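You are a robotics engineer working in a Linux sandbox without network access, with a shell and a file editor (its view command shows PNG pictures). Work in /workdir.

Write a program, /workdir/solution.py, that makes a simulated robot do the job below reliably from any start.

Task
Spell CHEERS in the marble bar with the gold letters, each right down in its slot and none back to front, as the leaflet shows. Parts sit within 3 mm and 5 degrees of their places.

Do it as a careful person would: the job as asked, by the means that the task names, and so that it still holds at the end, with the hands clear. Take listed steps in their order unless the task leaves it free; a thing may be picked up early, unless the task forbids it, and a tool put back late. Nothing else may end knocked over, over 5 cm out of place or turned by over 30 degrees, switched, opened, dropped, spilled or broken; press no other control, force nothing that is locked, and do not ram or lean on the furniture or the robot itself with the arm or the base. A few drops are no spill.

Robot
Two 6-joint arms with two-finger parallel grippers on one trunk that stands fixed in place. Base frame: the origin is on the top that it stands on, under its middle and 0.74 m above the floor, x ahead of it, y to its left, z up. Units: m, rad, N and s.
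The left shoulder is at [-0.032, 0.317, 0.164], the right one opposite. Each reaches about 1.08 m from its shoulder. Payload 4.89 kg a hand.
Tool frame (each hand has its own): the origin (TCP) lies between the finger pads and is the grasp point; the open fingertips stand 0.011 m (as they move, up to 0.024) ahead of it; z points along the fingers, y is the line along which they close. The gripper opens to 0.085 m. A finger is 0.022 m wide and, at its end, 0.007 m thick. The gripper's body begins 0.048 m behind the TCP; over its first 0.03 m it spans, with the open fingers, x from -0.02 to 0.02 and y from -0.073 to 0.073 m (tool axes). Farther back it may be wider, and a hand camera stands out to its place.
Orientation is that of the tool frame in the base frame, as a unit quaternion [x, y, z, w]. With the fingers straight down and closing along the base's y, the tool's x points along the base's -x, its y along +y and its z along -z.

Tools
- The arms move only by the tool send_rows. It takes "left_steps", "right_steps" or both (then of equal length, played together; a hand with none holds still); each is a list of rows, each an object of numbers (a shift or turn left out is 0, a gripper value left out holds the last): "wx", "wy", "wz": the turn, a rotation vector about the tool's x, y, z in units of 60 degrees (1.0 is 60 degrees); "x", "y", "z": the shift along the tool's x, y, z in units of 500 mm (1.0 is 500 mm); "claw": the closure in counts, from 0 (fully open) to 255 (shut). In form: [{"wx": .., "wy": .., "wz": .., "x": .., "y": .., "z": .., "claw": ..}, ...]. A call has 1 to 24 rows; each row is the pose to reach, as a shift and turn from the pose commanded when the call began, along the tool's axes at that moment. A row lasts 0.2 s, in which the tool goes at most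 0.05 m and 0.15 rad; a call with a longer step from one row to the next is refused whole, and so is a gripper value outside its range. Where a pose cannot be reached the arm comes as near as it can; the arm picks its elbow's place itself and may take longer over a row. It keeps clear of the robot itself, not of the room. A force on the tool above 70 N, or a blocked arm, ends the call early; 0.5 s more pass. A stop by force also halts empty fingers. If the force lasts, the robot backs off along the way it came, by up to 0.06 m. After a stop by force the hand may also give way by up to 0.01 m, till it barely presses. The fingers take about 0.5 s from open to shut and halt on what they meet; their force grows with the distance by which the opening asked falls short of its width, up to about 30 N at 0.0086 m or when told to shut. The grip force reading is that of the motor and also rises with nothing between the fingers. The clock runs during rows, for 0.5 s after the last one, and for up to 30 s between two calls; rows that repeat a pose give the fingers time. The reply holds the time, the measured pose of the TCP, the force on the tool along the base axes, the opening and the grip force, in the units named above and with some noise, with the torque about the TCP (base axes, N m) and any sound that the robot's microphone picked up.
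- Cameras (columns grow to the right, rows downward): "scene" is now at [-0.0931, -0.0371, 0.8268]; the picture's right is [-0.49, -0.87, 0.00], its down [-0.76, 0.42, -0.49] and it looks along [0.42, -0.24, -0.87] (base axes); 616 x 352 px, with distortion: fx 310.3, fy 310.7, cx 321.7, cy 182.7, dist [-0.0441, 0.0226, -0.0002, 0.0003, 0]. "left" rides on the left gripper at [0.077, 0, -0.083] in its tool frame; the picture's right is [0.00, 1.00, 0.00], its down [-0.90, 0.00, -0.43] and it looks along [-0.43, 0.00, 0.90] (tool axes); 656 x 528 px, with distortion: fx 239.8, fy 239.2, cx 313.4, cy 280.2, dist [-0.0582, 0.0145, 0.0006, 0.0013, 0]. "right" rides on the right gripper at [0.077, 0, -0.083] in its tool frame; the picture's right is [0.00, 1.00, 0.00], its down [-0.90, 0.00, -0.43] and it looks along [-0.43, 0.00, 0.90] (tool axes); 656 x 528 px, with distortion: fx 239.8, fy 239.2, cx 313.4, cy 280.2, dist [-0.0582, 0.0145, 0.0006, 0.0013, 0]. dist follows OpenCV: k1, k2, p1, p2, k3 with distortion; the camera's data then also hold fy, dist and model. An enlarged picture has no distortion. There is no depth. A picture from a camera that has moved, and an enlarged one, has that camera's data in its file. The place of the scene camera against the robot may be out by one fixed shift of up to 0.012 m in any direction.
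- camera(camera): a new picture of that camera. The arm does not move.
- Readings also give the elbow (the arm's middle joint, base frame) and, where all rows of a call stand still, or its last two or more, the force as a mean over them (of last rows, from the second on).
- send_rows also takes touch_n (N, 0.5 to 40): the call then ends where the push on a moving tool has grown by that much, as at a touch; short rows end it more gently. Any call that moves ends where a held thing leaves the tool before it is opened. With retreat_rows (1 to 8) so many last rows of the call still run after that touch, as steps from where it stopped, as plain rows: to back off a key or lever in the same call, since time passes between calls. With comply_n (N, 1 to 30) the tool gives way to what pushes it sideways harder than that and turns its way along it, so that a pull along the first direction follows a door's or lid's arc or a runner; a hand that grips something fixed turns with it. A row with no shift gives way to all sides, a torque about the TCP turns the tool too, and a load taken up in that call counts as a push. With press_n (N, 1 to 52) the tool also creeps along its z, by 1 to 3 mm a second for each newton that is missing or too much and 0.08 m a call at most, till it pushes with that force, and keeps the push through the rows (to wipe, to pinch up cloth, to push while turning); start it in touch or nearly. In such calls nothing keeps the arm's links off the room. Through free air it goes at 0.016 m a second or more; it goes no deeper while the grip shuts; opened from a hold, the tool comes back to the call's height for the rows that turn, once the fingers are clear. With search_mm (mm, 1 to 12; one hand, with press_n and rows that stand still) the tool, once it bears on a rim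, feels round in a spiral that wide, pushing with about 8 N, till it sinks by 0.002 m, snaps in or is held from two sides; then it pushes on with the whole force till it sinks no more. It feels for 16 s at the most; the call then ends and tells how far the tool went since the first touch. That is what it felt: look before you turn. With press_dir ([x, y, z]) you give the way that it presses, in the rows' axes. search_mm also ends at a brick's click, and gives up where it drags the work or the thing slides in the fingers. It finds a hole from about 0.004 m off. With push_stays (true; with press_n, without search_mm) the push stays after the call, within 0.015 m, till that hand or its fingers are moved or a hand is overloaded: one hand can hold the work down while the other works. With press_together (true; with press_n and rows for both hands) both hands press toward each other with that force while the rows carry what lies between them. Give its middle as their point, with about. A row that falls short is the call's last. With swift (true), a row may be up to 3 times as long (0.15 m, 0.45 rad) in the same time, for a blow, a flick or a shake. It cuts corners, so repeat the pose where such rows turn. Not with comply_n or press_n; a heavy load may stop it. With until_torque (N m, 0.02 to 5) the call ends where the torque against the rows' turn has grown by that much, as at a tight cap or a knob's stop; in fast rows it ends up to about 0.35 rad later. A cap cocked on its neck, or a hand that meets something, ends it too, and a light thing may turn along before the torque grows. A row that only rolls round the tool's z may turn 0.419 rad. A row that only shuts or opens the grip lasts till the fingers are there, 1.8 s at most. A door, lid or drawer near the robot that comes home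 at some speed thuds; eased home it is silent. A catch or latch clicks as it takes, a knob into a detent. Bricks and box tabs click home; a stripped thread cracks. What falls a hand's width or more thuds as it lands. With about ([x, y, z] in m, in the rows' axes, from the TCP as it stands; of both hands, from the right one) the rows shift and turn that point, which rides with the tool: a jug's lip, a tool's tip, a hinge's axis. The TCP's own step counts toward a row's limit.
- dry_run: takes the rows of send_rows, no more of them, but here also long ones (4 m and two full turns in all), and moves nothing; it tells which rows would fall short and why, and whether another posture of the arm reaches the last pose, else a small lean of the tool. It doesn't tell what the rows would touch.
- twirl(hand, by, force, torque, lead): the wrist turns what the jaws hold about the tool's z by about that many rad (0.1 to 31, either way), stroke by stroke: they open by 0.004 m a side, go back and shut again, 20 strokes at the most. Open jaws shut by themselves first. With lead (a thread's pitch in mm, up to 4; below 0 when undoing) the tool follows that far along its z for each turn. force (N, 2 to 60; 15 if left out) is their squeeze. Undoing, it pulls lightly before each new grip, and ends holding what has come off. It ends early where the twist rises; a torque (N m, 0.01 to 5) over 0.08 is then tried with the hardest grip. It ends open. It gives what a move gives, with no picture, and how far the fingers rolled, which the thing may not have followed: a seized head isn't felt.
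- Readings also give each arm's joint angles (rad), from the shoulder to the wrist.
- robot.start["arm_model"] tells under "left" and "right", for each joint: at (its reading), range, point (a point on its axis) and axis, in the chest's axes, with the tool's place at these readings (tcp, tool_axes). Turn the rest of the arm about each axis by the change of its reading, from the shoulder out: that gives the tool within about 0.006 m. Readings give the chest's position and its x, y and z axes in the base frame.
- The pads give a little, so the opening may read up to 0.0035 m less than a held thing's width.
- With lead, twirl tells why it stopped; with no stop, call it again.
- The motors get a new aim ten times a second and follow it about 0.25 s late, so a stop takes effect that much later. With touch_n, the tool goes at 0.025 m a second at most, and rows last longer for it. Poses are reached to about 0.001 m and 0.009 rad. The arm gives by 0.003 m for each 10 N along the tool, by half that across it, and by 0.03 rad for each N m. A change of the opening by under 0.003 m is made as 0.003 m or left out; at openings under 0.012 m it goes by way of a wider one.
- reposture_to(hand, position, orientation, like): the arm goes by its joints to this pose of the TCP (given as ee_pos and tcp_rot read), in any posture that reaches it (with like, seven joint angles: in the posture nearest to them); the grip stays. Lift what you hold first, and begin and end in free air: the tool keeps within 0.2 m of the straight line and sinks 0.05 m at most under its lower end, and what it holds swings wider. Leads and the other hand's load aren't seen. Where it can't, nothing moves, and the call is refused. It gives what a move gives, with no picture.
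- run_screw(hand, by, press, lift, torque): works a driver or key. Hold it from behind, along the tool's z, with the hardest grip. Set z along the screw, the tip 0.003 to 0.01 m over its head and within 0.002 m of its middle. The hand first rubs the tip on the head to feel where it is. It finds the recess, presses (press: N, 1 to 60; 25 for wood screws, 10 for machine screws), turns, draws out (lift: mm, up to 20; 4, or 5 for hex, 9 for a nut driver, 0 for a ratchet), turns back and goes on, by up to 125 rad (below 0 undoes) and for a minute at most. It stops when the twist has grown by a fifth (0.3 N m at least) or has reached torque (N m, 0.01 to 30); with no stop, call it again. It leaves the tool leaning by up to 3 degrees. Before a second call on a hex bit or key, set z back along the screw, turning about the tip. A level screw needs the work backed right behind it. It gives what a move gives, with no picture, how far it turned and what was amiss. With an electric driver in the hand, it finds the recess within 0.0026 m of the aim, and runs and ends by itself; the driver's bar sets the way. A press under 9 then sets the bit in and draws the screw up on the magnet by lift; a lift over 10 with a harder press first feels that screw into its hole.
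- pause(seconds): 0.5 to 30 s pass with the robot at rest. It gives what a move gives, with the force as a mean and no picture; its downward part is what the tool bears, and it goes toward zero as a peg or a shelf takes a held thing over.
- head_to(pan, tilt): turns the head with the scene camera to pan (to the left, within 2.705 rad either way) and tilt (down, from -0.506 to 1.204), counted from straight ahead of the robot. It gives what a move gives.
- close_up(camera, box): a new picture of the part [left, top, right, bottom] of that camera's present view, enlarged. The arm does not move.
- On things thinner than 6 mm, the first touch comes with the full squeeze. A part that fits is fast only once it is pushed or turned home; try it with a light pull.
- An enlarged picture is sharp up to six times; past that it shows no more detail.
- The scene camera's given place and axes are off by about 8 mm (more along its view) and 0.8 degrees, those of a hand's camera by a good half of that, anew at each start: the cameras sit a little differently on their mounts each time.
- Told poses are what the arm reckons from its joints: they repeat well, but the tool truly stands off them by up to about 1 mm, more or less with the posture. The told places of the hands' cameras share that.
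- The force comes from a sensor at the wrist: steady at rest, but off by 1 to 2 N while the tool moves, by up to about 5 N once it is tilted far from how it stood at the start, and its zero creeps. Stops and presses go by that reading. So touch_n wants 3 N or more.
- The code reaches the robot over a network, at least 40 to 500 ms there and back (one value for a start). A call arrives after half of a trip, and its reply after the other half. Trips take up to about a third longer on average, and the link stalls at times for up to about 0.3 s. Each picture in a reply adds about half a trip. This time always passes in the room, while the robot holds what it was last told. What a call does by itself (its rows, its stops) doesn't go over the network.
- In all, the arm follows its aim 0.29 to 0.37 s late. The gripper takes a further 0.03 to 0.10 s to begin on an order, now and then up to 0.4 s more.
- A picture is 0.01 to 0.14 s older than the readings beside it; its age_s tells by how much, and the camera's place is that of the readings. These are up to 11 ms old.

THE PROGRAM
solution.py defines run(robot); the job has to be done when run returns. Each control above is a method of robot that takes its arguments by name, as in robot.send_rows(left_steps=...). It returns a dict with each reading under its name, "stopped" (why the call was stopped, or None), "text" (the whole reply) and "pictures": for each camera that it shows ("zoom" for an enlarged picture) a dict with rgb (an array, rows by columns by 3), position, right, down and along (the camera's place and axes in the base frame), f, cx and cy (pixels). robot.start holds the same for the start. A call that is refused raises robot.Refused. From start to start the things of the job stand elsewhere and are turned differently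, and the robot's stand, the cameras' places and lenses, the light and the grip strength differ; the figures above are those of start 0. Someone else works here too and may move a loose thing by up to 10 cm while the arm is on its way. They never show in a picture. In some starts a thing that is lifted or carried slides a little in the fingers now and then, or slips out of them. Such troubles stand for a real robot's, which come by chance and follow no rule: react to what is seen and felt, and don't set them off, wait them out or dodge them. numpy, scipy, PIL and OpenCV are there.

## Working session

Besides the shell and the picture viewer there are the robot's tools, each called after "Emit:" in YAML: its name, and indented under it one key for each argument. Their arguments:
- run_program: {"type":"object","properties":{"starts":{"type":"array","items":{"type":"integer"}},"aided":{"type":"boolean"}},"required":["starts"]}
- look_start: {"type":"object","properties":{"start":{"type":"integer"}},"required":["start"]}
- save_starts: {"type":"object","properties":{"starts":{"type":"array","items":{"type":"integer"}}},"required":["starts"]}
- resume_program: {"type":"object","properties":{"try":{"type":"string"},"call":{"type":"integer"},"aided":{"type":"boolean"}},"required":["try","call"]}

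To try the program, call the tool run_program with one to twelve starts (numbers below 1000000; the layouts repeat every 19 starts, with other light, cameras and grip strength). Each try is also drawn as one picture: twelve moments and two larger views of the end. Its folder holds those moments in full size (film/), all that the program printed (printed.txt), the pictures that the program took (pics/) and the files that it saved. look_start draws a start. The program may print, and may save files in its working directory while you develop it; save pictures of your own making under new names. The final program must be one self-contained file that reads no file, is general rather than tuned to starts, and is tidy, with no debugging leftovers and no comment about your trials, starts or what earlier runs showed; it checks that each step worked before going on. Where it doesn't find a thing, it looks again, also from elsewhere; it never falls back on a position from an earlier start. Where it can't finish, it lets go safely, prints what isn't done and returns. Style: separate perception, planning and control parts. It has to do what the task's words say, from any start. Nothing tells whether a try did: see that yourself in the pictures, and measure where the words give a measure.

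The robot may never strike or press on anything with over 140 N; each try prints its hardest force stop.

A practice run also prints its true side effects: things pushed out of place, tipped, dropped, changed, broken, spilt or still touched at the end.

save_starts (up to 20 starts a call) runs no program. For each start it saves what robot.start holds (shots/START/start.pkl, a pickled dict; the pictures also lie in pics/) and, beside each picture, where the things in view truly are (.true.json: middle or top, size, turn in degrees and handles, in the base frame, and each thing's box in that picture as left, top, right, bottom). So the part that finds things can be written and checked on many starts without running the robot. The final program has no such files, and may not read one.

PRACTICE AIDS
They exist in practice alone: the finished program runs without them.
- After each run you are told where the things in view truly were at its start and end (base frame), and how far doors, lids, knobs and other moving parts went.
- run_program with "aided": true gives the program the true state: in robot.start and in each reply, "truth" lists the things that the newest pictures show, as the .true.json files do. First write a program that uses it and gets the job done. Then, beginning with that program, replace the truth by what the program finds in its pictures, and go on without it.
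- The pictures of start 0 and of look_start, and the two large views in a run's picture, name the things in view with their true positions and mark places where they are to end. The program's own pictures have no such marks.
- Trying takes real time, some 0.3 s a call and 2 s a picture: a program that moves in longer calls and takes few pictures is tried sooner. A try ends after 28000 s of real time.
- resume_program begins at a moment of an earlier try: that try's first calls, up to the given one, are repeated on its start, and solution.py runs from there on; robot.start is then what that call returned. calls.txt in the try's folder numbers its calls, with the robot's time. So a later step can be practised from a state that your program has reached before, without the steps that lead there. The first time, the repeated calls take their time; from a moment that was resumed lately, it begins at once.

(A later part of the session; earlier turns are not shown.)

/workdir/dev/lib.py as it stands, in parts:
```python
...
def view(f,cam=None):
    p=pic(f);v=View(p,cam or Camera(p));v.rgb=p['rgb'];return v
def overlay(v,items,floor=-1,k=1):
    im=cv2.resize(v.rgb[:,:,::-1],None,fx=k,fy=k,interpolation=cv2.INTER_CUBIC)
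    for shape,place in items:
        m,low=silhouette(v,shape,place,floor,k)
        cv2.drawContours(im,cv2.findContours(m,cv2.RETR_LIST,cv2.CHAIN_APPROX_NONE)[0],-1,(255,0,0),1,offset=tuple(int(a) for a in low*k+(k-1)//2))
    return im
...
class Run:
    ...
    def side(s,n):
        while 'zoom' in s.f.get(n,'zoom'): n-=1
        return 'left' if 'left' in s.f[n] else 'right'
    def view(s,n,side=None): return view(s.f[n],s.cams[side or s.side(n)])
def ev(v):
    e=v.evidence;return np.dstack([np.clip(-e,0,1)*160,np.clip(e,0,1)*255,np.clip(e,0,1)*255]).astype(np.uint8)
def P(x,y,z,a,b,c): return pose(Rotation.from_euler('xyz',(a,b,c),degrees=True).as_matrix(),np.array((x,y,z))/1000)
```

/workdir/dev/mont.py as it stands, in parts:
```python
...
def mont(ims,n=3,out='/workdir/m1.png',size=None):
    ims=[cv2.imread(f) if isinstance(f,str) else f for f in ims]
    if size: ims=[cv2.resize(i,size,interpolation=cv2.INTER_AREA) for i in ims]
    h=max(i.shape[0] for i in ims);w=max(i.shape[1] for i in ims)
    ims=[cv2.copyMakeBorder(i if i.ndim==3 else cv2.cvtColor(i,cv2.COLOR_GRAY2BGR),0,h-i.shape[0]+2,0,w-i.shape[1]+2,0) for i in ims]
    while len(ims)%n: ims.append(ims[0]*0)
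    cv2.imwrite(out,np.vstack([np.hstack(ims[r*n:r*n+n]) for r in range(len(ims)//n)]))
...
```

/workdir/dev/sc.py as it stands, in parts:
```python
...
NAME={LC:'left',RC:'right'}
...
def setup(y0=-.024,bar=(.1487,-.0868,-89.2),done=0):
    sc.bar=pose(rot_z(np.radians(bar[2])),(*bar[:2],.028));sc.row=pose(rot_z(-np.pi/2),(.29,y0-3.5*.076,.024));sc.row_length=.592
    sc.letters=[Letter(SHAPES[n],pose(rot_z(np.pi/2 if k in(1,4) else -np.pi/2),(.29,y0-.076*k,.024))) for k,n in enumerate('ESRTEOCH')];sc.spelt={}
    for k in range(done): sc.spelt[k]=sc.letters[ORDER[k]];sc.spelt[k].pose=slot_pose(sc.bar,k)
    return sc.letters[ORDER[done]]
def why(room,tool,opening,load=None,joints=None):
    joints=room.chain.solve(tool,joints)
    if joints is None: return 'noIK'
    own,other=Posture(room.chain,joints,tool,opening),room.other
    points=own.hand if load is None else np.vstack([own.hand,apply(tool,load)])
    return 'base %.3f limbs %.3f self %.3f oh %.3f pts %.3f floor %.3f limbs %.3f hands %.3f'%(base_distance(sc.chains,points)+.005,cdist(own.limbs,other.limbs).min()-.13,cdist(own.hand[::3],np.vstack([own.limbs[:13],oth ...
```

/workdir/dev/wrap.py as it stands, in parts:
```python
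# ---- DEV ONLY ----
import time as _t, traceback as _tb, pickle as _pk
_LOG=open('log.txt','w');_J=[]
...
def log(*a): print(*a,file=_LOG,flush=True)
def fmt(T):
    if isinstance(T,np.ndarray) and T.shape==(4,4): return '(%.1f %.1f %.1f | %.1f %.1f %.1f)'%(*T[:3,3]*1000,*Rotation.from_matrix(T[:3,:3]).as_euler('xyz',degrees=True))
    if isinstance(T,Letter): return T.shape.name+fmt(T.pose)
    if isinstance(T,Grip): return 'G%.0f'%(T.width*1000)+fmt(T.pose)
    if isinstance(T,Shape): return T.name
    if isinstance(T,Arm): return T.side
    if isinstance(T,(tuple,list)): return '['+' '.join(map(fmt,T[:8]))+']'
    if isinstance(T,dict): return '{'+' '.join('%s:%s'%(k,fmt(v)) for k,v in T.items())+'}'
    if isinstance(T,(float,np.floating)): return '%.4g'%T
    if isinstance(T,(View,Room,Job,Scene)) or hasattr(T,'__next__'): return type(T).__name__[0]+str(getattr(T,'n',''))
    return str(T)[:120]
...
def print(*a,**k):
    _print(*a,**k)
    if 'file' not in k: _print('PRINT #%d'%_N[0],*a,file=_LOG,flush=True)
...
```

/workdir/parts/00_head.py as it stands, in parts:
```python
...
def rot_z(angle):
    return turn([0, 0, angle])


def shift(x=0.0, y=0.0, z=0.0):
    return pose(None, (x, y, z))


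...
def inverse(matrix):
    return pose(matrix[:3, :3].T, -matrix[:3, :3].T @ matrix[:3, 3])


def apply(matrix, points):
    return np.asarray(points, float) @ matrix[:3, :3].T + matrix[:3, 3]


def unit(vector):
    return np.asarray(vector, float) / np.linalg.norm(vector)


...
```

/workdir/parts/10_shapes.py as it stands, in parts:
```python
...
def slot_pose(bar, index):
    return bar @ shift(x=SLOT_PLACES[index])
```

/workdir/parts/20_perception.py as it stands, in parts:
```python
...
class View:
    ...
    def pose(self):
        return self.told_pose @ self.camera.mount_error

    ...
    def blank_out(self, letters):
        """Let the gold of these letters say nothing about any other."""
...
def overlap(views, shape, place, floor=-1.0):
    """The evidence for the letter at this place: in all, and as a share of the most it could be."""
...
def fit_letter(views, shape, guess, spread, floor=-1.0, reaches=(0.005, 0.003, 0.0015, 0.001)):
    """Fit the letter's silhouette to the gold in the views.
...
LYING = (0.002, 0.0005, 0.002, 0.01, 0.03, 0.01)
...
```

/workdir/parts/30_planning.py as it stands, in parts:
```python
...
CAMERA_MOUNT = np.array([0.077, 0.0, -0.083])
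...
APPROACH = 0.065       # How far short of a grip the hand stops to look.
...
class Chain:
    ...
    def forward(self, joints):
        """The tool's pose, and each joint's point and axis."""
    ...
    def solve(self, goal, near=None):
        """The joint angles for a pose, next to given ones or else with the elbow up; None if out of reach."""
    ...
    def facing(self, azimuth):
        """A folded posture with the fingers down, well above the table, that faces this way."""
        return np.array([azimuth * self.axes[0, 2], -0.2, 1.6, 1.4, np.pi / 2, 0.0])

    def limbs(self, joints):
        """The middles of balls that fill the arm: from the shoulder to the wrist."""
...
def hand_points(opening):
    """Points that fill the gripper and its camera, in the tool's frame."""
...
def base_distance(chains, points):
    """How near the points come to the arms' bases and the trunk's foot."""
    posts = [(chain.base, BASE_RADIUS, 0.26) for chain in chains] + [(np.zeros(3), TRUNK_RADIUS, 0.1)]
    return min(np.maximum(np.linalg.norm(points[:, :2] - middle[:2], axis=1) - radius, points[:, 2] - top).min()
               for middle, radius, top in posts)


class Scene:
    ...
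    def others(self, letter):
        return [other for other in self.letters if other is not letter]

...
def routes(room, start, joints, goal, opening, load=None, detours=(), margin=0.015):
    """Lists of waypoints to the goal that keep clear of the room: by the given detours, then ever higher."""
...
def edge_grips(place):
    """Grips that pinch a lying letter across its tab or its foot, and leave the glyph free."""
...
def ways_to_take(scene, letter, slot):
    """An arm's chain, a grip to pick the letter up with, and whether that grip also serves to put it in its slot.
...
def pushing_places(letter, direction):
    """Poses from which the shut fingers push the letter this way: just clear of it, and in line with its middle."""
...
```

```bash
cd /workdir; cat > dev/sum.sh <<'E'
#!/bin/bash
for d in runs/$1*; do echo "== $d $(tail -1 $d/log.txt)"; grep -E "DROP|PRINT|  find #|shove #|hand_over #|put_down|approach #|lower #.*False|passed its limit|Traceback" $d/log.txt | awk '/approach #/{if(!p)next} /DROP|PRINT/{p=1} /approach #.*True/{if(/0.0 56.0/)p=0} {print}' | sed -E "s/^ +//; s/ mid \[[^]]*\]//; s/\{'yaw': //; s/'tilt': //; s/-> None //; s/\[J //; s/\.[0-9] / /g; s/\.[0-9]\)/)/g; s/Trouble: //" | cut -c1-${2:-150}; done
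E
chmod +x dev/sum.sh; dev/sum.sh 023; sed -i "s/Rotation.from_matrix(T\[:3,:3\]).as_euler('xyz',degrees=True))$/Rotation.from_matrix(T[:3,:3]).as_euler('xyz',degrees=True))/; s/^import time as _t,/import warnings; warnings.simplefilter('ignore',UserWarning)\nimport time as _t,/" dev/wrap.py
```

```text
== runs/023_start2 real 1138 cpu 73 clock 1219.0
DROP C (np.int64(5), 0.81425568797496) (122 95 115 | -179 -0 -89)
PRINT #103 the letter C slipped out of the fingers.
find #111-128  C(106 125 33 | 110 -3 -171) TRUE c [0.102, 0.153, 0.023] -171.0, 110}
approach #132-135 left C(106 125 33 | 110 -3 -171) G56(0 16 -0 | 0 72 -90)] -> True 
approach #160-167 right C(229 -96 223 | 53 -0 -0) G14(-12 0 56 | 180 0 -0)] -> False 
approach #167-171 right C(229 -96 223 | 53 -0 -0) G14(-12 0 56 | 180 11 -0)] -> True 
hand_over #146-184 left (122 79 28 | 0 0 -89)] -> right 
DROP H (np.int64(3), 0.32473372543042656) (248 -314 136 | 168 -0 -90)
PRINT #228 the letter H slipped out of the fingers.
find #232-249  H(178 -370 7 | -90 0 28) TRUE h [0.164, -0.344, 0.007] -151.0, 90}
shove #249-249 H(178 -370 7 | -90 0 28)] -> False 
PRINT #249 the letter H could not be got into its slot.
approach #251-254 right E(290 -24 24 | 0 0 -90) G14(0 0 56 | 180 0 -0)] -> True 
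DROP E (np.int64(5), 0.6018563075205056) (133 -51 116 | 179 0 -89)
approach #293-297 right E(290 -328 24 | -0 -0 89) G14(0 0 56 | 180 0 -0)] -> True 
DROP E (np.int64(3), 0.1017715576435535) (249 -303 136 | -164 -6 109)
PRINT #311 the letter E slipped out of the fingers.
find #315-332  E(250 -367 22 | 90 -36 -1) TRUE e [0.25, -0.399, 0.022] -2.0, 91}
approach #335-338 left E(250 -367 22 | 90 -36 -1) G24(0 20 -21 | 0 72 -90)] -> True 
approach #360-364 right E(230 -96 221 | 53 0 0) G14(0 0 56 | 180 0 -0)] -> True 
hand_over #347-377 left (124 -117 28 | 0 0 -89)] -> right 
DROP R (np.int64(3), 0.2195289837223039) (219 -183 132 | -179 -11 -89)
PRINT #419 the letter R slipped out of the fingers.
find #423-440  R(243 -172 7 | 90 0 -83) TRUE r [0.213, -0.177, 0.007] -84.0, 90}
approach #443-447 left R(243 -172 7 | 90 0 -83) G56(0 14 3 | 90 90 0)] -> True 
approach #471-475 right R(222 17 164 | 42 9 6) G14(0 0 56 | 180 -11 -0)] -> True 
hand_over #458-488 left (125 -183 28 | 0 0 -89)] -> right 
DROP S (np.int64(3), 0.36169838895328754) (220 -166 131 | 178 -1 169)
PRINT #531 the letter S slipped out of the fingers.
find #535-552  S(210 -135 26 | -1 71 160) TRUE s [0.183, -0.128, 0.036] 161.0, 71}
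approach #555-559 left S(210 -135 26 | -1 71 160) G14(-7 0 1 | 180 71 180)] -> True 
approach #584-587 right S(230 -97 170 | 0 47 -89) G14(0 0 56 | 180 -22 -0)] -> True 
hand_over #570-600 left (126 -249 28 | 0 0 -89)] -> right 
PRINT #625 Not done: the letter H is not in slot 2.
== runs/023_start3 real 912 cpu 65 clock 972.5
DROP C (np.int64(5), 0.81425568797496) (119 92 115 | 180 -0 -88)
approach #119-125 right H(291 -556 23 | 0 -0 -90) G14(-12 0 56 | 180 0 -0)] -> True 
DROP H (np.int64(3), 0.32473372543042656) (249 -316 136 | 168 -0 -89)
PRINT #139 the letter H slipped out of the fingers.
find #143-160  H(195 -384 7 | -90 -0 33) TRUE h [0.179, -0.358, 0.007] -147.0, 90}
shove #160-160 H(195 -384 7 | -90 -0 33)] -> False 
PRINT #160 the letter H could not be got into its slot.
approach #162-166 right E(290 -24 24 | 0 0 -89) G14(0 0 56 | 180 0 -0)] -> True 
DROP E (np.int64(5), 0.6018563075205056) (127 -52 116 | -179 -0 -88)
approach #205-209 right E(291 -328 24 | -0 0 90) G14(0 0 56 | 180 0 -0)] -> True 
DROP E (np.int64(3), 0.1017715576435535) (250 -310 137 | -163 -4 105)
PRINT #223 the letter E slipped out of the fingers.
find #227-244  E(198 -314 20 | -77 -0 81) TRUE e [0.169, -0.31, 0.027] 82.0, 78}
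approach #248-252 left E(198 -314 20 | -77 -0 81) G56(0 -16 7 | 180 72 -90)] -> True 
approach #276-279 right E(229 -102 166 | -36 -0 179) G14(0 0 56 | 180 0 -0)] -> True 
hand_over #263-292 left (123 -119 28 | 0 0 -88)] -> right 
DROP R (np.int64(3), 0.2195289837223039) (219 -183 132 | -179 -11 -89)
PRINT #332 the letter R slipped out of the fingers.
find #336-353  R(239 -172 7 | 90 0 -98) TRUE r [0.21, -0.168, 0.007] -98.0, 90}
approach #356-360 left R(239 -172 7 | 90 0 -98) G56(0 14 3 | 90 90 0)] -> True 
approach #385-389 right R(223 15 165 | 42 10 4) G14(0 0 56 | 180 -11 -0)] -> True 
hand_over #371-402 left (125 -185 28 | 0 0 -88)] -> right 
DROP S (np.int64(3), 0.36169838895328754) (219 -163 132 | 177 -2 165)
PRINT #444 the letter S slipped out of the fingers.
find #448-465  S(203 -139 27 | -2 71 153) TRUE s [0.178, -0.128, 0.036] 156.0, 71}
approach #468-472 left S(203 -139 27 | -2 71 153) G14(-7 0 1 | 180 71 180)] -> True 
approach #497-500 right S(229 -96 169 | 0 47 -90) G14(0 0 56 | 180 -22 -0)] -> True 
hand_over #483-513 left (127 -251 28 | 0 0 -88)] -> right 
PRINT #538 Not done: the letter H is not in slot 2.
== runs/023_start5 real 1291 cpu 103 clock 1392.2
DROP C (np.int64(5), 0.81425568797496) (119 93 115 | -179 -0 -89)
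approach #115-121 right H(290 -558 23 | -0 0 -90) G14(-12 0 56 | 180 0 -0)] -> True 
DROP H (np.int64(3), 0.32473372543042656) (249 -314 137 | 168 -0 -89)
PRINT #135 the letter H slipped out of the fingers.
find #139-156  H(215 -319 28 | 171 88 -83) TRUE h [0.208, -0.29, 0.027] 105.0, 92}
PRINT #156 the right arm has no clear way to its parking place.
PRINT #156 the right arm has no clear way to its parking place.
find #156-168  H(214 -319 28 | -170 -88 96) TRUE h [0.208, -0.29, 0.027] 105.0, 92}
approach #171-174 left H(214 -319 28 | -170 -88 96) G14(7 0 1 | 180 -74 180)] -> True 
approach #200-203 right H(229 -104 166 | 1 -36 89) G14(-12 0 56 | 180 0 -0)] -> True 
hand_over #185-216 left (122 13 28 | 0 0 -89)] -> right 
DROP E (np.int64(5), 0.6018563075205056) (132 -52 115 | -179 0 -88)
approach #283-287 right E(290 -329 24 | -0 -0 90) G14(0 0 56 | 180 0 -0)] -> True 
DROP E (np.int64(3), 0.1017715576435535) (249 -304 136 | -164 -5 109)
PRINT #301 the letter E slipped out of the fingers.
find #305-322  E(204 -311 11 | -92 7 93) TRUE e [0.174, -0.313, 0.007] 94.0, 90}
approach #325-328 left E(204 -311 11 | -92 7 93) G56(0 -14 3 | -90 -90 0)] -> True 
approach #353-356 right E(229 -100 170 | -44 -0 178) G14(0 0 56 | 180 0 -0)] -> True 
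hand_over #339-369 left (125 -118 28 | 0 0 -88)] -> right 
DROP R (np.int64(3), 0.2195289837223039) (219 -183 132 | -179 -11 -88)
PRINT #409 the letter R slipped out of the fingers.
find #413-430  R(213 -191 15 | 76 16 -33) TRUE r [0.199, -0.218, 0.021] -33.0, 76}
shove #430-439 R(211 -297 15 | 76 16 -33)] -> True 
find #441-458  R(217 -274 7 | 90 0 -0) TRUE r [0.218, -0.305, 0.007] 0.0, 90}
approach #461-462 left R(217 -274 7 | 90 0 -0) G56(0 16 7 | 180 72 90)] -> False 
shove #462-468 R(216 -310 7 | 90 0 -0)] -> True 
find #470-487  R(216 -307 7 | 90 0 -0) TRUE r [0.217, -0.338, 0.007] 0.0, 90}
approach #490-491 left R(216 -307 7 | 90 0 -0) G56(0 14 3 | 90 90 0)] -> False 
approach #491-492 left R(216 -307 7 | 90 0 -0) G56(0 14 3 | 90 -90 0)] -> False 
approach #492-493 left R(216 -307 7 | 90 0 -0) G56(0 16 7 | 180 72 90)] -> False 
approach #493-494 left R(216 -307 7 | 90 0 -0) G24(0 20 -10 | 180 72 90)] -> False 
approach #494-495 left R(216 -307 7 | 90 0 -0) G56(0 14 3 | 90 90 0)] -> False 
approach #495-496 left R(216 -307 7 | 90 0 -0) G56(0 14 3 | 90 -90 0)] -> False 
approach #496-497 left R(216 -307 7 | 90 0 -0) G24(0 18 -14 | 90 90 0)] -> False 
approach #497-498 left R(216 -307 7 | 90 0 -0) G24(0 18 -14 | 90 -90 0)] -> False 
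approach #498-502 left R(216 -307 7 | 90 0 -0) G56(0 16 -0 | 0 72 -90)] -> True 
approach #526-530 right R(224 -96 221 | 53 8 6) G14(0 0 56 | 180 -11 -0)] -> True 
hand_over #513-543 left (126 -184 28 | 0 0 -88)] -> right 
DROP S (np.int64(3), 0.36169838895328754) (220 -163 131 | 177 -3 165)
PRINT #586 the letter S slipped out of the fingers.
find #590-607  S(210 -132 27 | 31 67 -166) TRUE s [0.184, -0.123, 0.037] -166.0, 71}
approach #610-614 left S(210 -132 27 | 31 67 -166) G14(-7 0 1 | 180 70 180)] -> True 
approach #638-641 right S(230 -98 171 | 1 47 -90) G14(0 0 56 | 180 -22 -0)] -> True 
hand_over #625-654 left (126 -250 28 | 0 0 -88)] -> right 
== runs/023_start9 real 1038 cpu 97 clock 1096.4
DROP C (np.int64(5), 0.81425568797496) (118 92 115 | -179 -0 -88)
approach #119-124 right H(289 -555 23 | -0 0 -90) G14(-12 0 56 | 180 0 -0)] -> True 
DROP H (np.int64(3), 0.32473372543042656) (249 -315 135 | 168 -0 -89)
PRINT #137 the letter H slipped out of the fingers.
find #141-158  H(175 -369 7 | 90 0 -143) TRUE h [0.156, -0.345, 0.007] -143.0, 90}
shove #158-158 H(175 -369 7 | 90 0 -143)] -> False 
PRINT #158 the letter H could not be got into its slot.
approach #160-163 right E(289 -23 24 | 0 0 -89) G14(0 0 56 | 180 0 -0)] -> True 
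DROP E (np.int64(5), 0.6018563075205056) (132 -52 118 | 179 0 -88)
approach #202-206 right E(289 -327 24 | -0 -0 90) G14(0 0 56 | 180 0 -0)] -> True 
DROP E (np.int64(3), 0.1017715576435535) (250 -304 137 | -164 -5 109)
PRINT #220 the letter E slipped out of the fingers.
find #224-241  E(237 -323 18 | -0 0 109) TRUE e [0.237, -0.324, 0.049] 110.0, 0}
approach #244-247 left E(237 -323 18 | -0 0 109) G14(0 0 56 | 180 0 -0)] -> True 
PRINT #268 there is no room to put the letter E in as it is held.
put_down #268-273 left] 
find #279-297  E(225 -113 17 | -0 -0 -88) TRUE e [0.226, -0.114, 0.049] -89.0, 0}
approach #297-300 right E(225 -113 17 | -0 -0 -88) G14(0 0 56 | 180 0 -0)] -> True 
DROP R (np.int64(3), 0.2195289837223039) (220 -183 132 | 179 -11 -89)
PRINT #352 the letter R slipped out of the fingers.
find #356-373  R(242 -182 7 | 90 0 -92) TRUE r [0.212, -0.181, 0.007] -92.0, 90}
approach #376-380 left R(242 -182 7 | 90 0 -92) G56(0 14 3 | 90 90 0)] -> True 
PRINT #381 the letter R is not where it was.
find #384-400  R(242 -182 7 | 90 0 -92) TRUE r [0.212, -0.181, 0.007] -92.0, 90}
approach #403-407 left R(242 -182 7 | 90 0 -92) G56(0 14 3 | 90 -90 0)] -> True 
approach #433-437 right R(223 -99 169 | 49 8 8) G14(0 0 56 | 180 -11 -0)] -> True 
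hand_over #418-447 left (126 -184 28 | 0 0 -88)] -> right 
DROP S (np.int64(3), 0.36169838895328754) (220 -162 131 | 176 -2 165)
PRINT #490 the letter S slipped out of the fingers.
find #494-511  S(205 -137 26 | -1 71 159) TRUE s [0.178, -0.128, 0.036] 160.0, 71}
approach #514-518 left S(205 -137 26 | -1 71 159) G14(-7 0 1 | 180 71 180)] -> True 
approach #543-546 right S(229 -96 169 | 0 47 -89) G14(0 0 56 | 180 -22 -0)] -> True 
hand_over #529-559 left (127 -250 28 | 0 0 -88)] -> right 
PRINT #585 Not done: the letter H is not in slot 2.
```

```bash
cd /workdir; cat > dev/t15.py <<'E'
exec(open('/workdir/dev/sc.py').read())
r=Run('023_start5')
L=setup(-.024,(.124,-.086,-89),1);L.pose=P(215,-319,28,171,88,-83)
v=r.view(156);print(r.side(156))
cam=pose(np.array([[0,1,0],[-.9,0,-.43],[-.43,0,.9]]).T,CAMERA_MOUNT);u,_,w=np.linalg.svd(cam[:3,:3]);cam[:3,:3]=u@w
tool=v.told_pose@inverse(cam);q=RC.solve(tool);print(fmt(tool),q,RC.limits.T)
room=sc.room(RC);print(why(room,tool,0))
for az in np.linspace(-2.75,q[0]*RC.axes[0,2],6):
    goal=RC.forward(RC.facing(az))[0];print(az,fmt(goal),RC.solve(goal),next(routes(room,tool,q,goal,0),None) is not None)
L.pose=P(178,-370,7,-90,0,28)
for ch in(LC,RC):
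  room=sc.room(ch,without=L)
  for st in itertools.islice(pushing_places(L,unit([1,1.,0])),0,60,8): print(NAME[ch],fmt(st),why(room,st,0))
print(RC.parked.limbs[:6])
E
python3 dev/t15.py
```

```text
right
(134.3 -286.5 275.4 | -157.2 1.5 -93.9) [ 0.3123 -1.3219  2.3794  1.4387  1.6937 -1.2085] [[-2.8271 -1.5181  0.1749 -1.0119 -2.8271 -2.9143]
 [ 2.8271  1.8148  2.7223  4.6248  2.8271  2.9143]]
base 0.037 limbs 0.403 self 0.048 oh 0.540 pts 0.202 floor 0.250 limbs 0.094 hands 0.547
-2.75 (-260.4 -697.3 405.1 | 180.0 -0.0 22.4) [-2.75   -0.2     1.6     1.4     1.5708  0.    ] True
-2.1375360954857645 (-42.9 -831.1 405.1 | 180.0 -0.0 57.5) [-2.1375 -0.2     1.6     1.4     1.5708  0.    ] True
-1.525072190971529 (212.1 -815.4 405.1 | 180.0 -0.0 92.6) [-1.5251 -0.2     1.6     1.4     1.5708  0.    ] True
-0.9126082864572935 (411.7 -656.1 405.1 | 180.0 -0.0 127.7) [-0.9126 -0.2     1.6     1.4     1.5708 -0.    ] True
-0.30014438194305804 (483.4 -411.0 405.1 | 180.0 -0.0 162.8) [-0.3001 -0.2     1.6     1.4     1.5708  0.    ] True
0.31231952257117745 (401.2 -169.1 405.1 | 180.0 -0.0 -162.1) [ 0.3123 -0.2     1.6     1.4     1.5708  0.    ] True
left (133.3 -375.5 31.0 | -180.0 0.0 -135.0) base -0.089 limbs 0.008 self -0.037 oh 0.375 pts 0.057 floor 0.007 limbs 0.117 hands 0.448
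left (129.7 -367.7 31.0 | 180.0 0.0 45.0) base -0.057 limbs 0.015 self -0.002 oh 0.377 pts 0.050 floor 0.007 limbs 0.119 hands 0.479
left (126.2 -360.0 31.0 | 180.0 0.0 -45.0) base -0.068 limbs 0.021 self 0.004 oh 0.379 pts 0.043 floor 0.007 limbs 0.120 hands 0.489
left (138.2 -393.2 31.0 | -180.0 0.0 -135.0) base -0.073 limbs -0.006 self -0.054 oh 0.368 pts 0.068 floor 0.007 limbs 0.112 hands 0.443
left (134.9 -373.9 29.5 | 180.0 20.1 45.0) base -0.027 limbs 0.061 self 0.027 oh 0.458 pts 0.041 floor 0.003 limbs 0.062 hands 0.506
left (131.3 -366.2 29.5 | 180.0 20.1 45.0) base -0.024 limbs 0.066 self 0.032 oh 0.461 pts 0.042 floor 0.003 limbs 0.065 hands 0.508
left (138.4 -381.7 29.5 | 180.0 20.1 45.0) base -0.029 limbs 0.055 self 0.021 oh 0.456 pts 0.038 floor 0.003 limbs 0.059 hands 0.504
left (127.8 -358.4 29.5 | -180.0 -20.1 -135.0) base -0.062 limbs 0.072 self 0.002 oh 0.463 pts 0.035 floor 0.003 limbs 0.069 hands 0.471
right (133.3 -375.5 31.0 | -180.0 0.0 -135.0) noIK
right (129.7 -367.7 31.0 | 180.0 0.0 45.0) noIK
right (126.2 -360.0 31.0 | 180.0 0.0 -45.0) noIK
right (138.2 -393.2 31.0 | -180.0 0.0 -135.0) noIK
right (134.9 -373.9 29.5 | 180.0 20.1 45.0) noIK
right (131.3 -366.2 29.5 | 180.0 20.1 45.0) noIK
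right (138.4 -381.7 29.5 | 180.0 20.1 45.0) noIK
right (127.8 -358.4 29.5 | -180.0 -20.1 -135.0) noIK
[[ 0.0941 -0.503   0.164 ]
 [ 0.1073 -0.5349  0.164 ]
 [ 0.1204 -0.5668  0.164 ]
 [ 0.1125 -0.5477  0.164 ]
 [ 0.1215 -0.5448  0.2103]
 [ 0.1305 -0.542   0.2566]]
```

```bash
cd /workdir; grep -n -A22 "^DROP H" runs/023_start5/log.txt | cut -c1-330; sed -n 139,170p runs/023_start5/calls.txt | awk '{printf "%s:%s ",$1,$4}'; python3 - <<'E'
exec(open('/workdir/dev/sc.py').read())
r=Run('023_start5')
cam=pose(np.array([[0,1,0],[-.9,0,-.43],[-.43,0,.9]]).T,CAMERA_MOUNT);u,_,w=np.linalg.svd(cam[:3,:3]);cam[:3,:3]=u@w
print()
for n in r.f:
    if 139<n<170:
        tool=r.view(n).told_pose@inverse(cam);print(n,r.side(n),fmt(tool),RC.solve(tool))
E
```

```text
63:DROP H (np.int64(3), 0.32473372543042656) (249.3 -314.7 137.5 | 168.5 -0.3 -89.6)
64-      !! bring #135 Trouble('the letter H slipped out of the fingers')
65-    !! put_in #135 Trouble('the letter H slipped out of the fingers')
66-PRINT #135 Trouble: the letter H slipped out of the fingers.
67-  back_off #135-139 [J] -> None 
68-    find_bar #156-156  -> (124.5 -85.1 28.0 | 0.0 0.0 -88.9) 
69-    gold_lumps #156-156  -> [[ 0.2064 -0.2864  0.0336]] 
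70-    find_loose #156-156  -> [(215.2 -319.5 28.9 | 171.7 88.3 -83.1) 0.807] 
71-  find #139-156  -> None H(215.2 -319.5 28.9 | 171.7 88.3 -83.1) mid [ 0.2072 -0.2901  0.0281] TRUE h [0.208, -0.29, 0.027] {'yaw': 105.0, 'tilt': 92}
72-    !! pick_up #156 Trouble('the right arm has no clear way to its parking place')
73-PRINT #156 Trouble: the right arm has no clear way to its parking place.
74-PRINT #156 Trouble: the right arm has no clear way to its parking place.
75-  back_off #156-156 [J] -> None 
76-    find_bar #168-168  -> (124.2 -85.4 28.0 | 0.0 0.0 -89.0) 
77-    gold_lumps #168-168  -> [[ 0.205  -0.2866  0.0336]] 
78-    find_loose #168-168  -> [(214.9 -319.6 28.9 | -170.8 -88.5 96.0) 0.9057] 
79-  find #156-168  -> None H(214.9 -319.6 28.9 | -170.8 -88.5 96.0) mid [ 0.2069 -0.2902  0.0281] TRUE h [0.208, -0.29, 0.027] {'yaw': 105.0, 'tilt': 92}
80-    approach #171-174 [J left H(214.9 -319.6 28.9 | -170.8 -88.5 96.0) G14(7.7 0.0 1.0 | 180.0 -74.3 180.0)] -> True 
81-      feel #178-179 [left (215.6 -319.8 36.0 | -179.9 17.2 105.1) 6] -> False (216.1 -319.4 36.3 | -179.9 16.8 105.5) F [-0.1  0.3 -1.1]
82-    close_on #174-183  -> None H(215.9 -321.0 28.3 | -177.5 -88.5 102.6) mid [ 0.208  -0.2916  0.0275] TRUE h [0.208, -0.29, 0.028] {'yaw': 87.0, 'tilt': 91}
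83-         carry #186 216,-320,88 216,-320,172 218,-288,172 220,-256,172 222,-224,172 224,-192,172 226,-160,172 228,-128,172 230,-97,172 230,-97,172
84-      find_in_hand #200-200  -> [(3.4 0.4 8.7 | -177.3 73.4 -177.3) 0.9961] 
85-      approach #200-203 [J right H(229.5 -104.7 166.5 | 1.0 -36.2 89.0) G14(-12.0 0.0 56.0 | 180.0 0.0 -0.0)] -> True 
139:send_rows 140:dry_run 141:send_rows 142:send_rows 143:camera 144:dry_run 145:send_rows 146:camera 147:dry_run 148:send_rows 149:camera 150:dry_run 151:send_rows 152:send_rows 153:camera 154:dry_run 155:send_rows 156:camera 157:dry_run 158:send_rows 159:camera 160:dry_run 161:send_rows 162:camera 163:dry_run 164:send_rows 165:camera 166:dry_run 167:send_rows 168:camera 169:dry_run 170:send_rows 
143 right (322.5 -364.0 217.4 | 179.8 -0.3 179.7) [-0.3131 -0.646   2.3275  1.6757  1.5695 -0.3074]
146 right (322.4 -249.5 184.4 | -148.3 0.2 180.0) [ 0.5053 -0.1869  2.1862  1.7104  2.0502  0.5776]
149 right (321.8 -476.9 185.2 | 148.6 -0.3 -179.9) [-1.039  -0.418   2.2838  1.379   1.3077 -1.1055]
153 right (247.1 -309.4 224.2 | 166.0 18.3 -10.3) [ 0.0762 -0.4894  2.2033  1.3446  1.7282 -2.8951]
156 right (134.3 -286.5 275.4 | -157.2 1.5 -93.9) [ 0.3123 -1.3219  2.3794  1.4387  1.6937 -1.2085]
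159 right (185.9 -171.4 199.1 | 150.2 10.2 -10.9) [ 0.7578 -0.1796  2.0787  1.3761  1.7368 -2.1966]
162 right (269.6 -316.7 218.6 | 161.3 26.0 -98.6) [-0.5444 -0.6049  2.2824  1.1859  1.3076 -2.1079]
165 right (294.7 -207.7 197.0 | 157.2 -1.8 -93.6) [ 0.2266 -0.2317  2.1125  1.4907  1.4875 -1.2905]
168 right (126.2 -208.7 203.4 | -157.4 1.6 -93.9) [ 1.0177 -0.8612  2.5229  1.8773  1.9044 -0.5159]
```

```bash
cd /workdir; cat > dev/t15.py <<'E'
exec(open('/workdir/dev/sc.py').read())
L=setup(-.024,(.124,-.086,-89),1)
L.pose=P(178,-370,7,-90,0,28)
print(apply(RC.forward(RC.facing(0))[0],(0,0,-.24))-RC.base)
room=sc.room(LC,without=L)
for ang in (-45,0,22,45,67):
  c=list(pushing_places(L,rot_z(np.radians(ang))[:,0]));print(ang,len(c))
  c.sort(key=lambda t:-base_distance(sc.chains,apply(t,hand_points(0))))
  for st in c[:2]: print(fmt(st),why(room,st,0))
for g in list(edge_grips(L.pose))[:8]: print(fmt(L.pose@g.pose),why(room,L.pose@g.pose,g.opening))
E
python3 dev/t15.py
```

```text
[0.4019 0.1339 0.6451]
-45 58
(139.8 -297.2 29.5 | -159.9 0.0 45.0) base -0.001 limbs 0.058 self 0.050 oh 0.439 pts -0.012 floor 0.005 limbs 0.070 hands 0.523
(141.9 -299.3 29.5 | -159.9 0.0 45.0) base -0.001 limbs 0.057 self 0.049 oh 0.439 pts -0.010 floor 0.005 limbs 0.068 hands 0.523
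0 68
(113.6 -328.4 29.5 | -159.9 0.0 90.0) base -0.021 limbs 0.063 self 0.042 oh 0.453 pts 0.026 floor 0.005 limbs 0.068 hands 0.517
(110.6 -328.4 29.5 | -159.9 0.0 90.0) base -0.023 limbs 0.062 self 0.041 oh 0.451 pts 0.025 floor 0.005 limbs 0.071 hands 0.515
22 66
(125.2 -343.0 29.5 | 180.0 20.1 22.0) base -0.017 limbs 0.072 self 0.043 oh 0.466 pts 0.021 floor 0.003 limbs 0.061 hands 0.513
(140.0 -371.5 29.5 | 180.0 20.1 22.0) base -0.020 limbs 0.055 self 0.030 oh 0.460 pts 0.014 floor 0.003 limbs 0.047 hands 0.507
45 66
(129.9 -356.3 29.5 | 180.0 20.1 45.0) base -0.018 limbs 0.075 self 0.041 oh 0.466 pts 0.033 floor 0.003 limbs 0.067 hands 0.513
(133.4 -364.0 29.5 | 180.0 20.1 45.0) base -0.021 limbs 0.069 self 0.035 oh 0.463 pts 0.040 floor 0.003 limbs 0.064 hands 0.511
67 74
(161.6 -391.9 29.5 | 180.0 20.1 67.0) base -0.023 limbs 0.060 self 0.026 oh 0.459 pts 0.040 floor 0.003 limbs 0.057 hands 0.508
(160.4 -394.6 29.5 | 159.9 0.0 -23.0) base -0.025 limbs 0.057 self 0.010 oh 0.456 pts 0.015 floor 0.005 limbs 0.058 hands 0.506
(176.4 -366.9 21.1 | -180.0 -0.0 118.0) base -0.030 limbs 0.031 self 0.026 oh 0.414 pts 0.037 floor 0.004 limbs 0.079 hands 0.522
(176.4 -366.9 21.1 | 180.0 0.0 -62.0) noIK
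(184.6 -382.4 25.5 | -180.0 -0.0 118.0) base -0.030 limbs 0.024 self 0.017 oh 0.410 pts 0.030 floor 0.003 limbs 0.074 hands 0.517
(184.6 -382.4 25.5 | 180.0 0.0 -62.0) noIK
(178.4 -370.8 23.5 | 180.0 -17.2 118.0) base -0.030 limbs 0.005 self 0.015 oh 0.412 pts 0.023 floor 0.004 limbs 0.054 hands 0.520
(178.4 -370.8 23.5 | 180.0 17.2 -62.0) noIK
(188.1 -389.0 27.7 | 180.0 -17.2 118.0) base -0.023 limbs -0.002 self 0.003 oh 0.410 pts 0.015 floor 0.003 limbs 0.047 hands 0.516
(188.1 -389.0 27.7 | 180.0 17.2 -62.0) noIK
```

```bash
cd /workdir; grep -A32 "^DROP R" runs/023_start5/log.txt | cut -c1-200 | sed -n 10,33p;  cat > dev/t15.py <<'E'
exec(open('/workdir/dev/sc.py').read())
L=setup(-.024,(.124,-.086,-89),4)
L.pose=P(216,-307,7,90,0,0);slot=slot_pose(sc.bar,4)
for ch,g,d in itertools.islice(ways_to_take(sc,L,slot),5):
    room=sc.room(ch);goal=L.pose@g.pose@shift(z=-APPROACH);q=ch.facing(0)
    print(NAME[ch],fmt(goal),ch.solve(goal),why(room,goal,g.opening),next(routes(room,ch.forward(q)[0],q,goal,g.opening),None) is not None)
E
python3 dev/t15.py
```

```text
  pick_up #430-430 [J R(213.2 -191.5 15.0 | 76.2 16.2 -33.7) 4 [(290.6 -176.6 80.4 | -179.8 -11.6 -90.2)]] -> None 
    feel #436-437 [left (195.7 -161.8 31.0 | 180.0 0.0 179.9) 4] -> False (196.2 -162.4 31.5 | 180.0 0.1 180.0) F [ 0.9 -0.4 -1.2]
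    feel #437-438 [left (195.4 -267.8 31.5 | 180.0 0.0 179.9) 8] -> False (194.9 -267.9 32.1 | -179.8 -0.2 179.5) F [1.  0.8 0.3]
  shove #430-439 [J R(211.9 -297.0 15.6 | 76.2 16.2 -33.7)] -> True 
  back_off #439-441 [J] -> None 
    find_bar #458-458  -> (123.8 -85.5 28.0 | 0.0 0.0 -88.8) 
    gold_lumps #458-458  -> [[ 0.2173 -0.3071  0.0251]] 
    find_loose #458-458  -> [(217.3 -274.2 7.0 | 90.0 0.0 -0.6) 0.9721] 
  find #441-458  -> None R(217.3 -274.2 7.0 | 90.0 0.0 -0.6) mid [ 0.217  -0.3047  0.007 ] TRUE r [0.218, -0.305, 0.007] {'yaw': 0.0, 'tilt': 90}
    approach #461-462 [J left R(217.3 -274.2 7.0 | 90.0 0.0 -0.6) G56(0.0 16.5 7.9 | 180.0 72.8 90.0)] -> False 
  pick_up #458-462 [J R(217.3 -274.2 7.0 | 90.0 0.0 -0.6) 4 [(290.6 -176.6 80.4 | -179.8 -11.6 -90.2)]] -> None 
    feel #465-466 [left (214.8 -244.7 31.0 | 180.0 0.0 179.9) 4] -> False (215.6 -244.7 31.3 | -179.8 0.2 179.5) F [ 1.3  1.  -0.1]
    feel #466-467 [left (214.7 -280.7 31.3 | 180.0 0.0 179.9) 8] -> False (214.3 -280.6 31.7 | -180.0 -0.1 179.9) F [1.4 1.6 2.3]
  shove #462-468 [J R(216.0 -310.1 7.4 | 90.0 0.0 -0.6)] -> True 
  back_off #468-470 [J] -> None 
    find_bar #487-487  -> (124.3 -85.4 28.0 | 0.0 0.0 -88.9) 
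    gold_lumps #487-487  -> [[ 0.2176 -0.3394  0.0258]] 
    find_loose #487-487  -> [(216.6 -307.2 7.0 | 90.0 0.0 -0.1) 0.9651] 
  find #470-487  -> None R(216.6 -307.2 7.0 | 90.0 0.0 -0.1) mid [ 0.2166 -0.3377  0.007 ] TRUE r [0.217, -0.338, 0.007] {'yaw': 0.0, 'tilt': 90}
    approach #490-491 [J left R(216.6 -307.2 7.0 | 90.0 0.0 -0.1) G56(0.0 14.1 3.5 | 90.0 90.0 0.0)] -> False 
    approach #491-492 [J left R(216.6 -307.2 7.0 | 90.0 0.0 -0.1) G56(0.0 14.1 3.5 | 90.0 -90.0 0.0)] -> False 
    approach #492-493 [J left R(216.6 -307.2 7.0 | 90.0 0.0 -0.1) G56(0.0 16.5 7.9 | 180.0 72.8 90.0)] -> False 
    approach #493-494 [J left R(216.6 -307.2 7.0 | 90.0 0.0 -0.1) G24(0.0 20.7 -10.3 | 180.0 72.8 90.0)] -> False 
    approach #494-495 [J left R(216.6 -307.2 7.0 | 90.0 0.0 -0.1) G56(0.0 14.1 3.5 | 90.0 90.0 0.0)] -> False 
left (216.0 -310.5 86.1 | 180.0 0.0 90.0) [ 1.1799  0.7074  1.2805  1.9881  1.5708 -0.3909] base 0.036 limbs 0.107 self 0.086 oh 0.452 pts 0.019 floor 0.069 limbs 0.083 hands 0.533 False
left (216.0 -310.5 86.1 | 180.0 -0.0 -90.0) [1.1799 0.7076 1.2802 1.9879 1.5708 2.7507] base 0.036 limbs 0.107 self 0.053 oh 0.452 pts 0.019 floor 0.069 limbs 0.083 hands 0.514 False
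left (216.0 -334.1 85.6 | 180.0 -17.2 90.0) [ 1.2238  0.9543  0.783   1.4543  1.6715 -0.3327] base 0.007 limbs 0.021 self 0.044 oh 0.403 pts 0.022 floor 0.066 limbs 0.088 hands 0.517 False
left (216.0 -315.9 89.8 | 180.0 -17.2 90.0) [ 1.2162  0.8953  0.8831  1.4962  1.6736 -0.34  ] base 0.016 limbs 0.036 self 0.058 oh 0.410 pts 0.036 floor 0.065 limbs 0.092 hands 0.523 False
left (216.0 -310.5 86.1 | 180.0 0.0 90.0) [ 1.1799  0.7074  1.2805  1.9881  1.5708 -0.3909] base 0.036 limbs 0.107 self 0.086 oh 0.452 pts 0.019 floor 0.069 limbs 0.083 hands 0.533 False
```

```bash
cd /workdir; grep -B12 -A2 "no room to put" runs/023_start9/log.txt | cut -c1-260 | head -16; python3 - <<'E'
exec(open('/workdir/dev/sc.py').read())
r=Run('023_start9');v=r.view(381);L=setup(-.024,(.124,-.086,-89),4);p=P(242.5,-182.3,7,90,0,-92.5)
v.blank_out(sc.others(L))
f=fit_letter([v],L.shape,p,LYING);print(fmt(f),overlap([v],L.shape,f))
mont([overlay(v,[(L.shape,f)]),ev(v)],2)
E
```

```text
    find_bar #241-241  -> (124.4 -85.4 28.0 | 0.0 0.0 -88.7) 
    gold_lumps #241-241  -> [[ 0.2394 -0.3261  0.0514]] 
    find_loose #241-241  -> [(237.4 -323.4 18.1 | -0.2 0.0 109.6) 0.903] 
  find #224-241  -> None E(237.4 -323.4 18.1 | -0.2 0.0 109.6) mid [ 0.2374 -0.3234  0.0486] TRUE e [0.237, -0.324, 0.049] {'yaw': 110.0, 'tilt': 0}
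    approach #244-247 [J left E(237.4 -323.4 18.1 | -0.2 0.0 109.6) G14(0.0 0.0 56.0 | 180.0 0.0 -0.0)] -> True 
      feel #251-252 [left (236.8 -323.5 74.0 | -180.0 0.1 109.5) 6] -> False (236.9 -323.0 73.4 | -179.9 0.2 109.4) F [-0.1 -0.3  0.2]
    close_on #247-256  -> None E(236.8 -323.6 18.0 | 0.0 0.1 109.5) mid [ 0.2368 -0.3235  0.0485] TRUE e [0.236, -0.324, 0.049] {'yaw': 109.0, 'tilt': 0}
  pick_up #241-258 [J E(237.1 -324.1 70.0 | 0.0 -0.1 109.5) 3 [(289.2 -327.8 80.3 | 179.7 -0.0 90.2) (237.3 -323.4 74.1 | 179.8 0.0 109.6)]] -> left 
         carry #259 236,-324,126 220,-324,126 220,-295,126 220,-265,126 220,-236,126 220,-206,126 220,-176,126 220,-147,126 220,-117,126 182,-117,129
      track_bar #262-262 [J V262 3] -> True (123.0 -85.8 28.0 | 0.0 0.0 -88.6)TRUE m [0.124, -0.086, 0.014] {'yaw': -89.0, 'tilt': 0}
      find_in_hand #268-268  -> [(-1.8 0.4 57.0 | -180.0 -0.0 0.2) 0.9996] 
    bring #258-268  -> V266 E(181.6 -115.0 72.7 | 0.2 0.3 -88.9) mid [ 0.1815 -0.1151  0.1032] TRUE e [0.182, -0.117, 0.104] {'yaw': -89.0, 'tilt': 0}(342.0 -352.3 315.6 | 131.7 41.4 -115.5)
      !! line_up #268 Trouble('there is no room to put the letter E in as it is held')
    !! put_in #268 Trouble('there is no room to put the letter E in as it is held')
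PRINT #268 Trouble: there is no room to put the letter E in as it is held.
         carry #269 182,-117,130 182,-117,130 225,-114,120 225,-114,120
(243.4 -182.6 12.2 | 92.0 -1.3 -92.3) (np.float32(1708.7894), np.float32(0.53877395))
```

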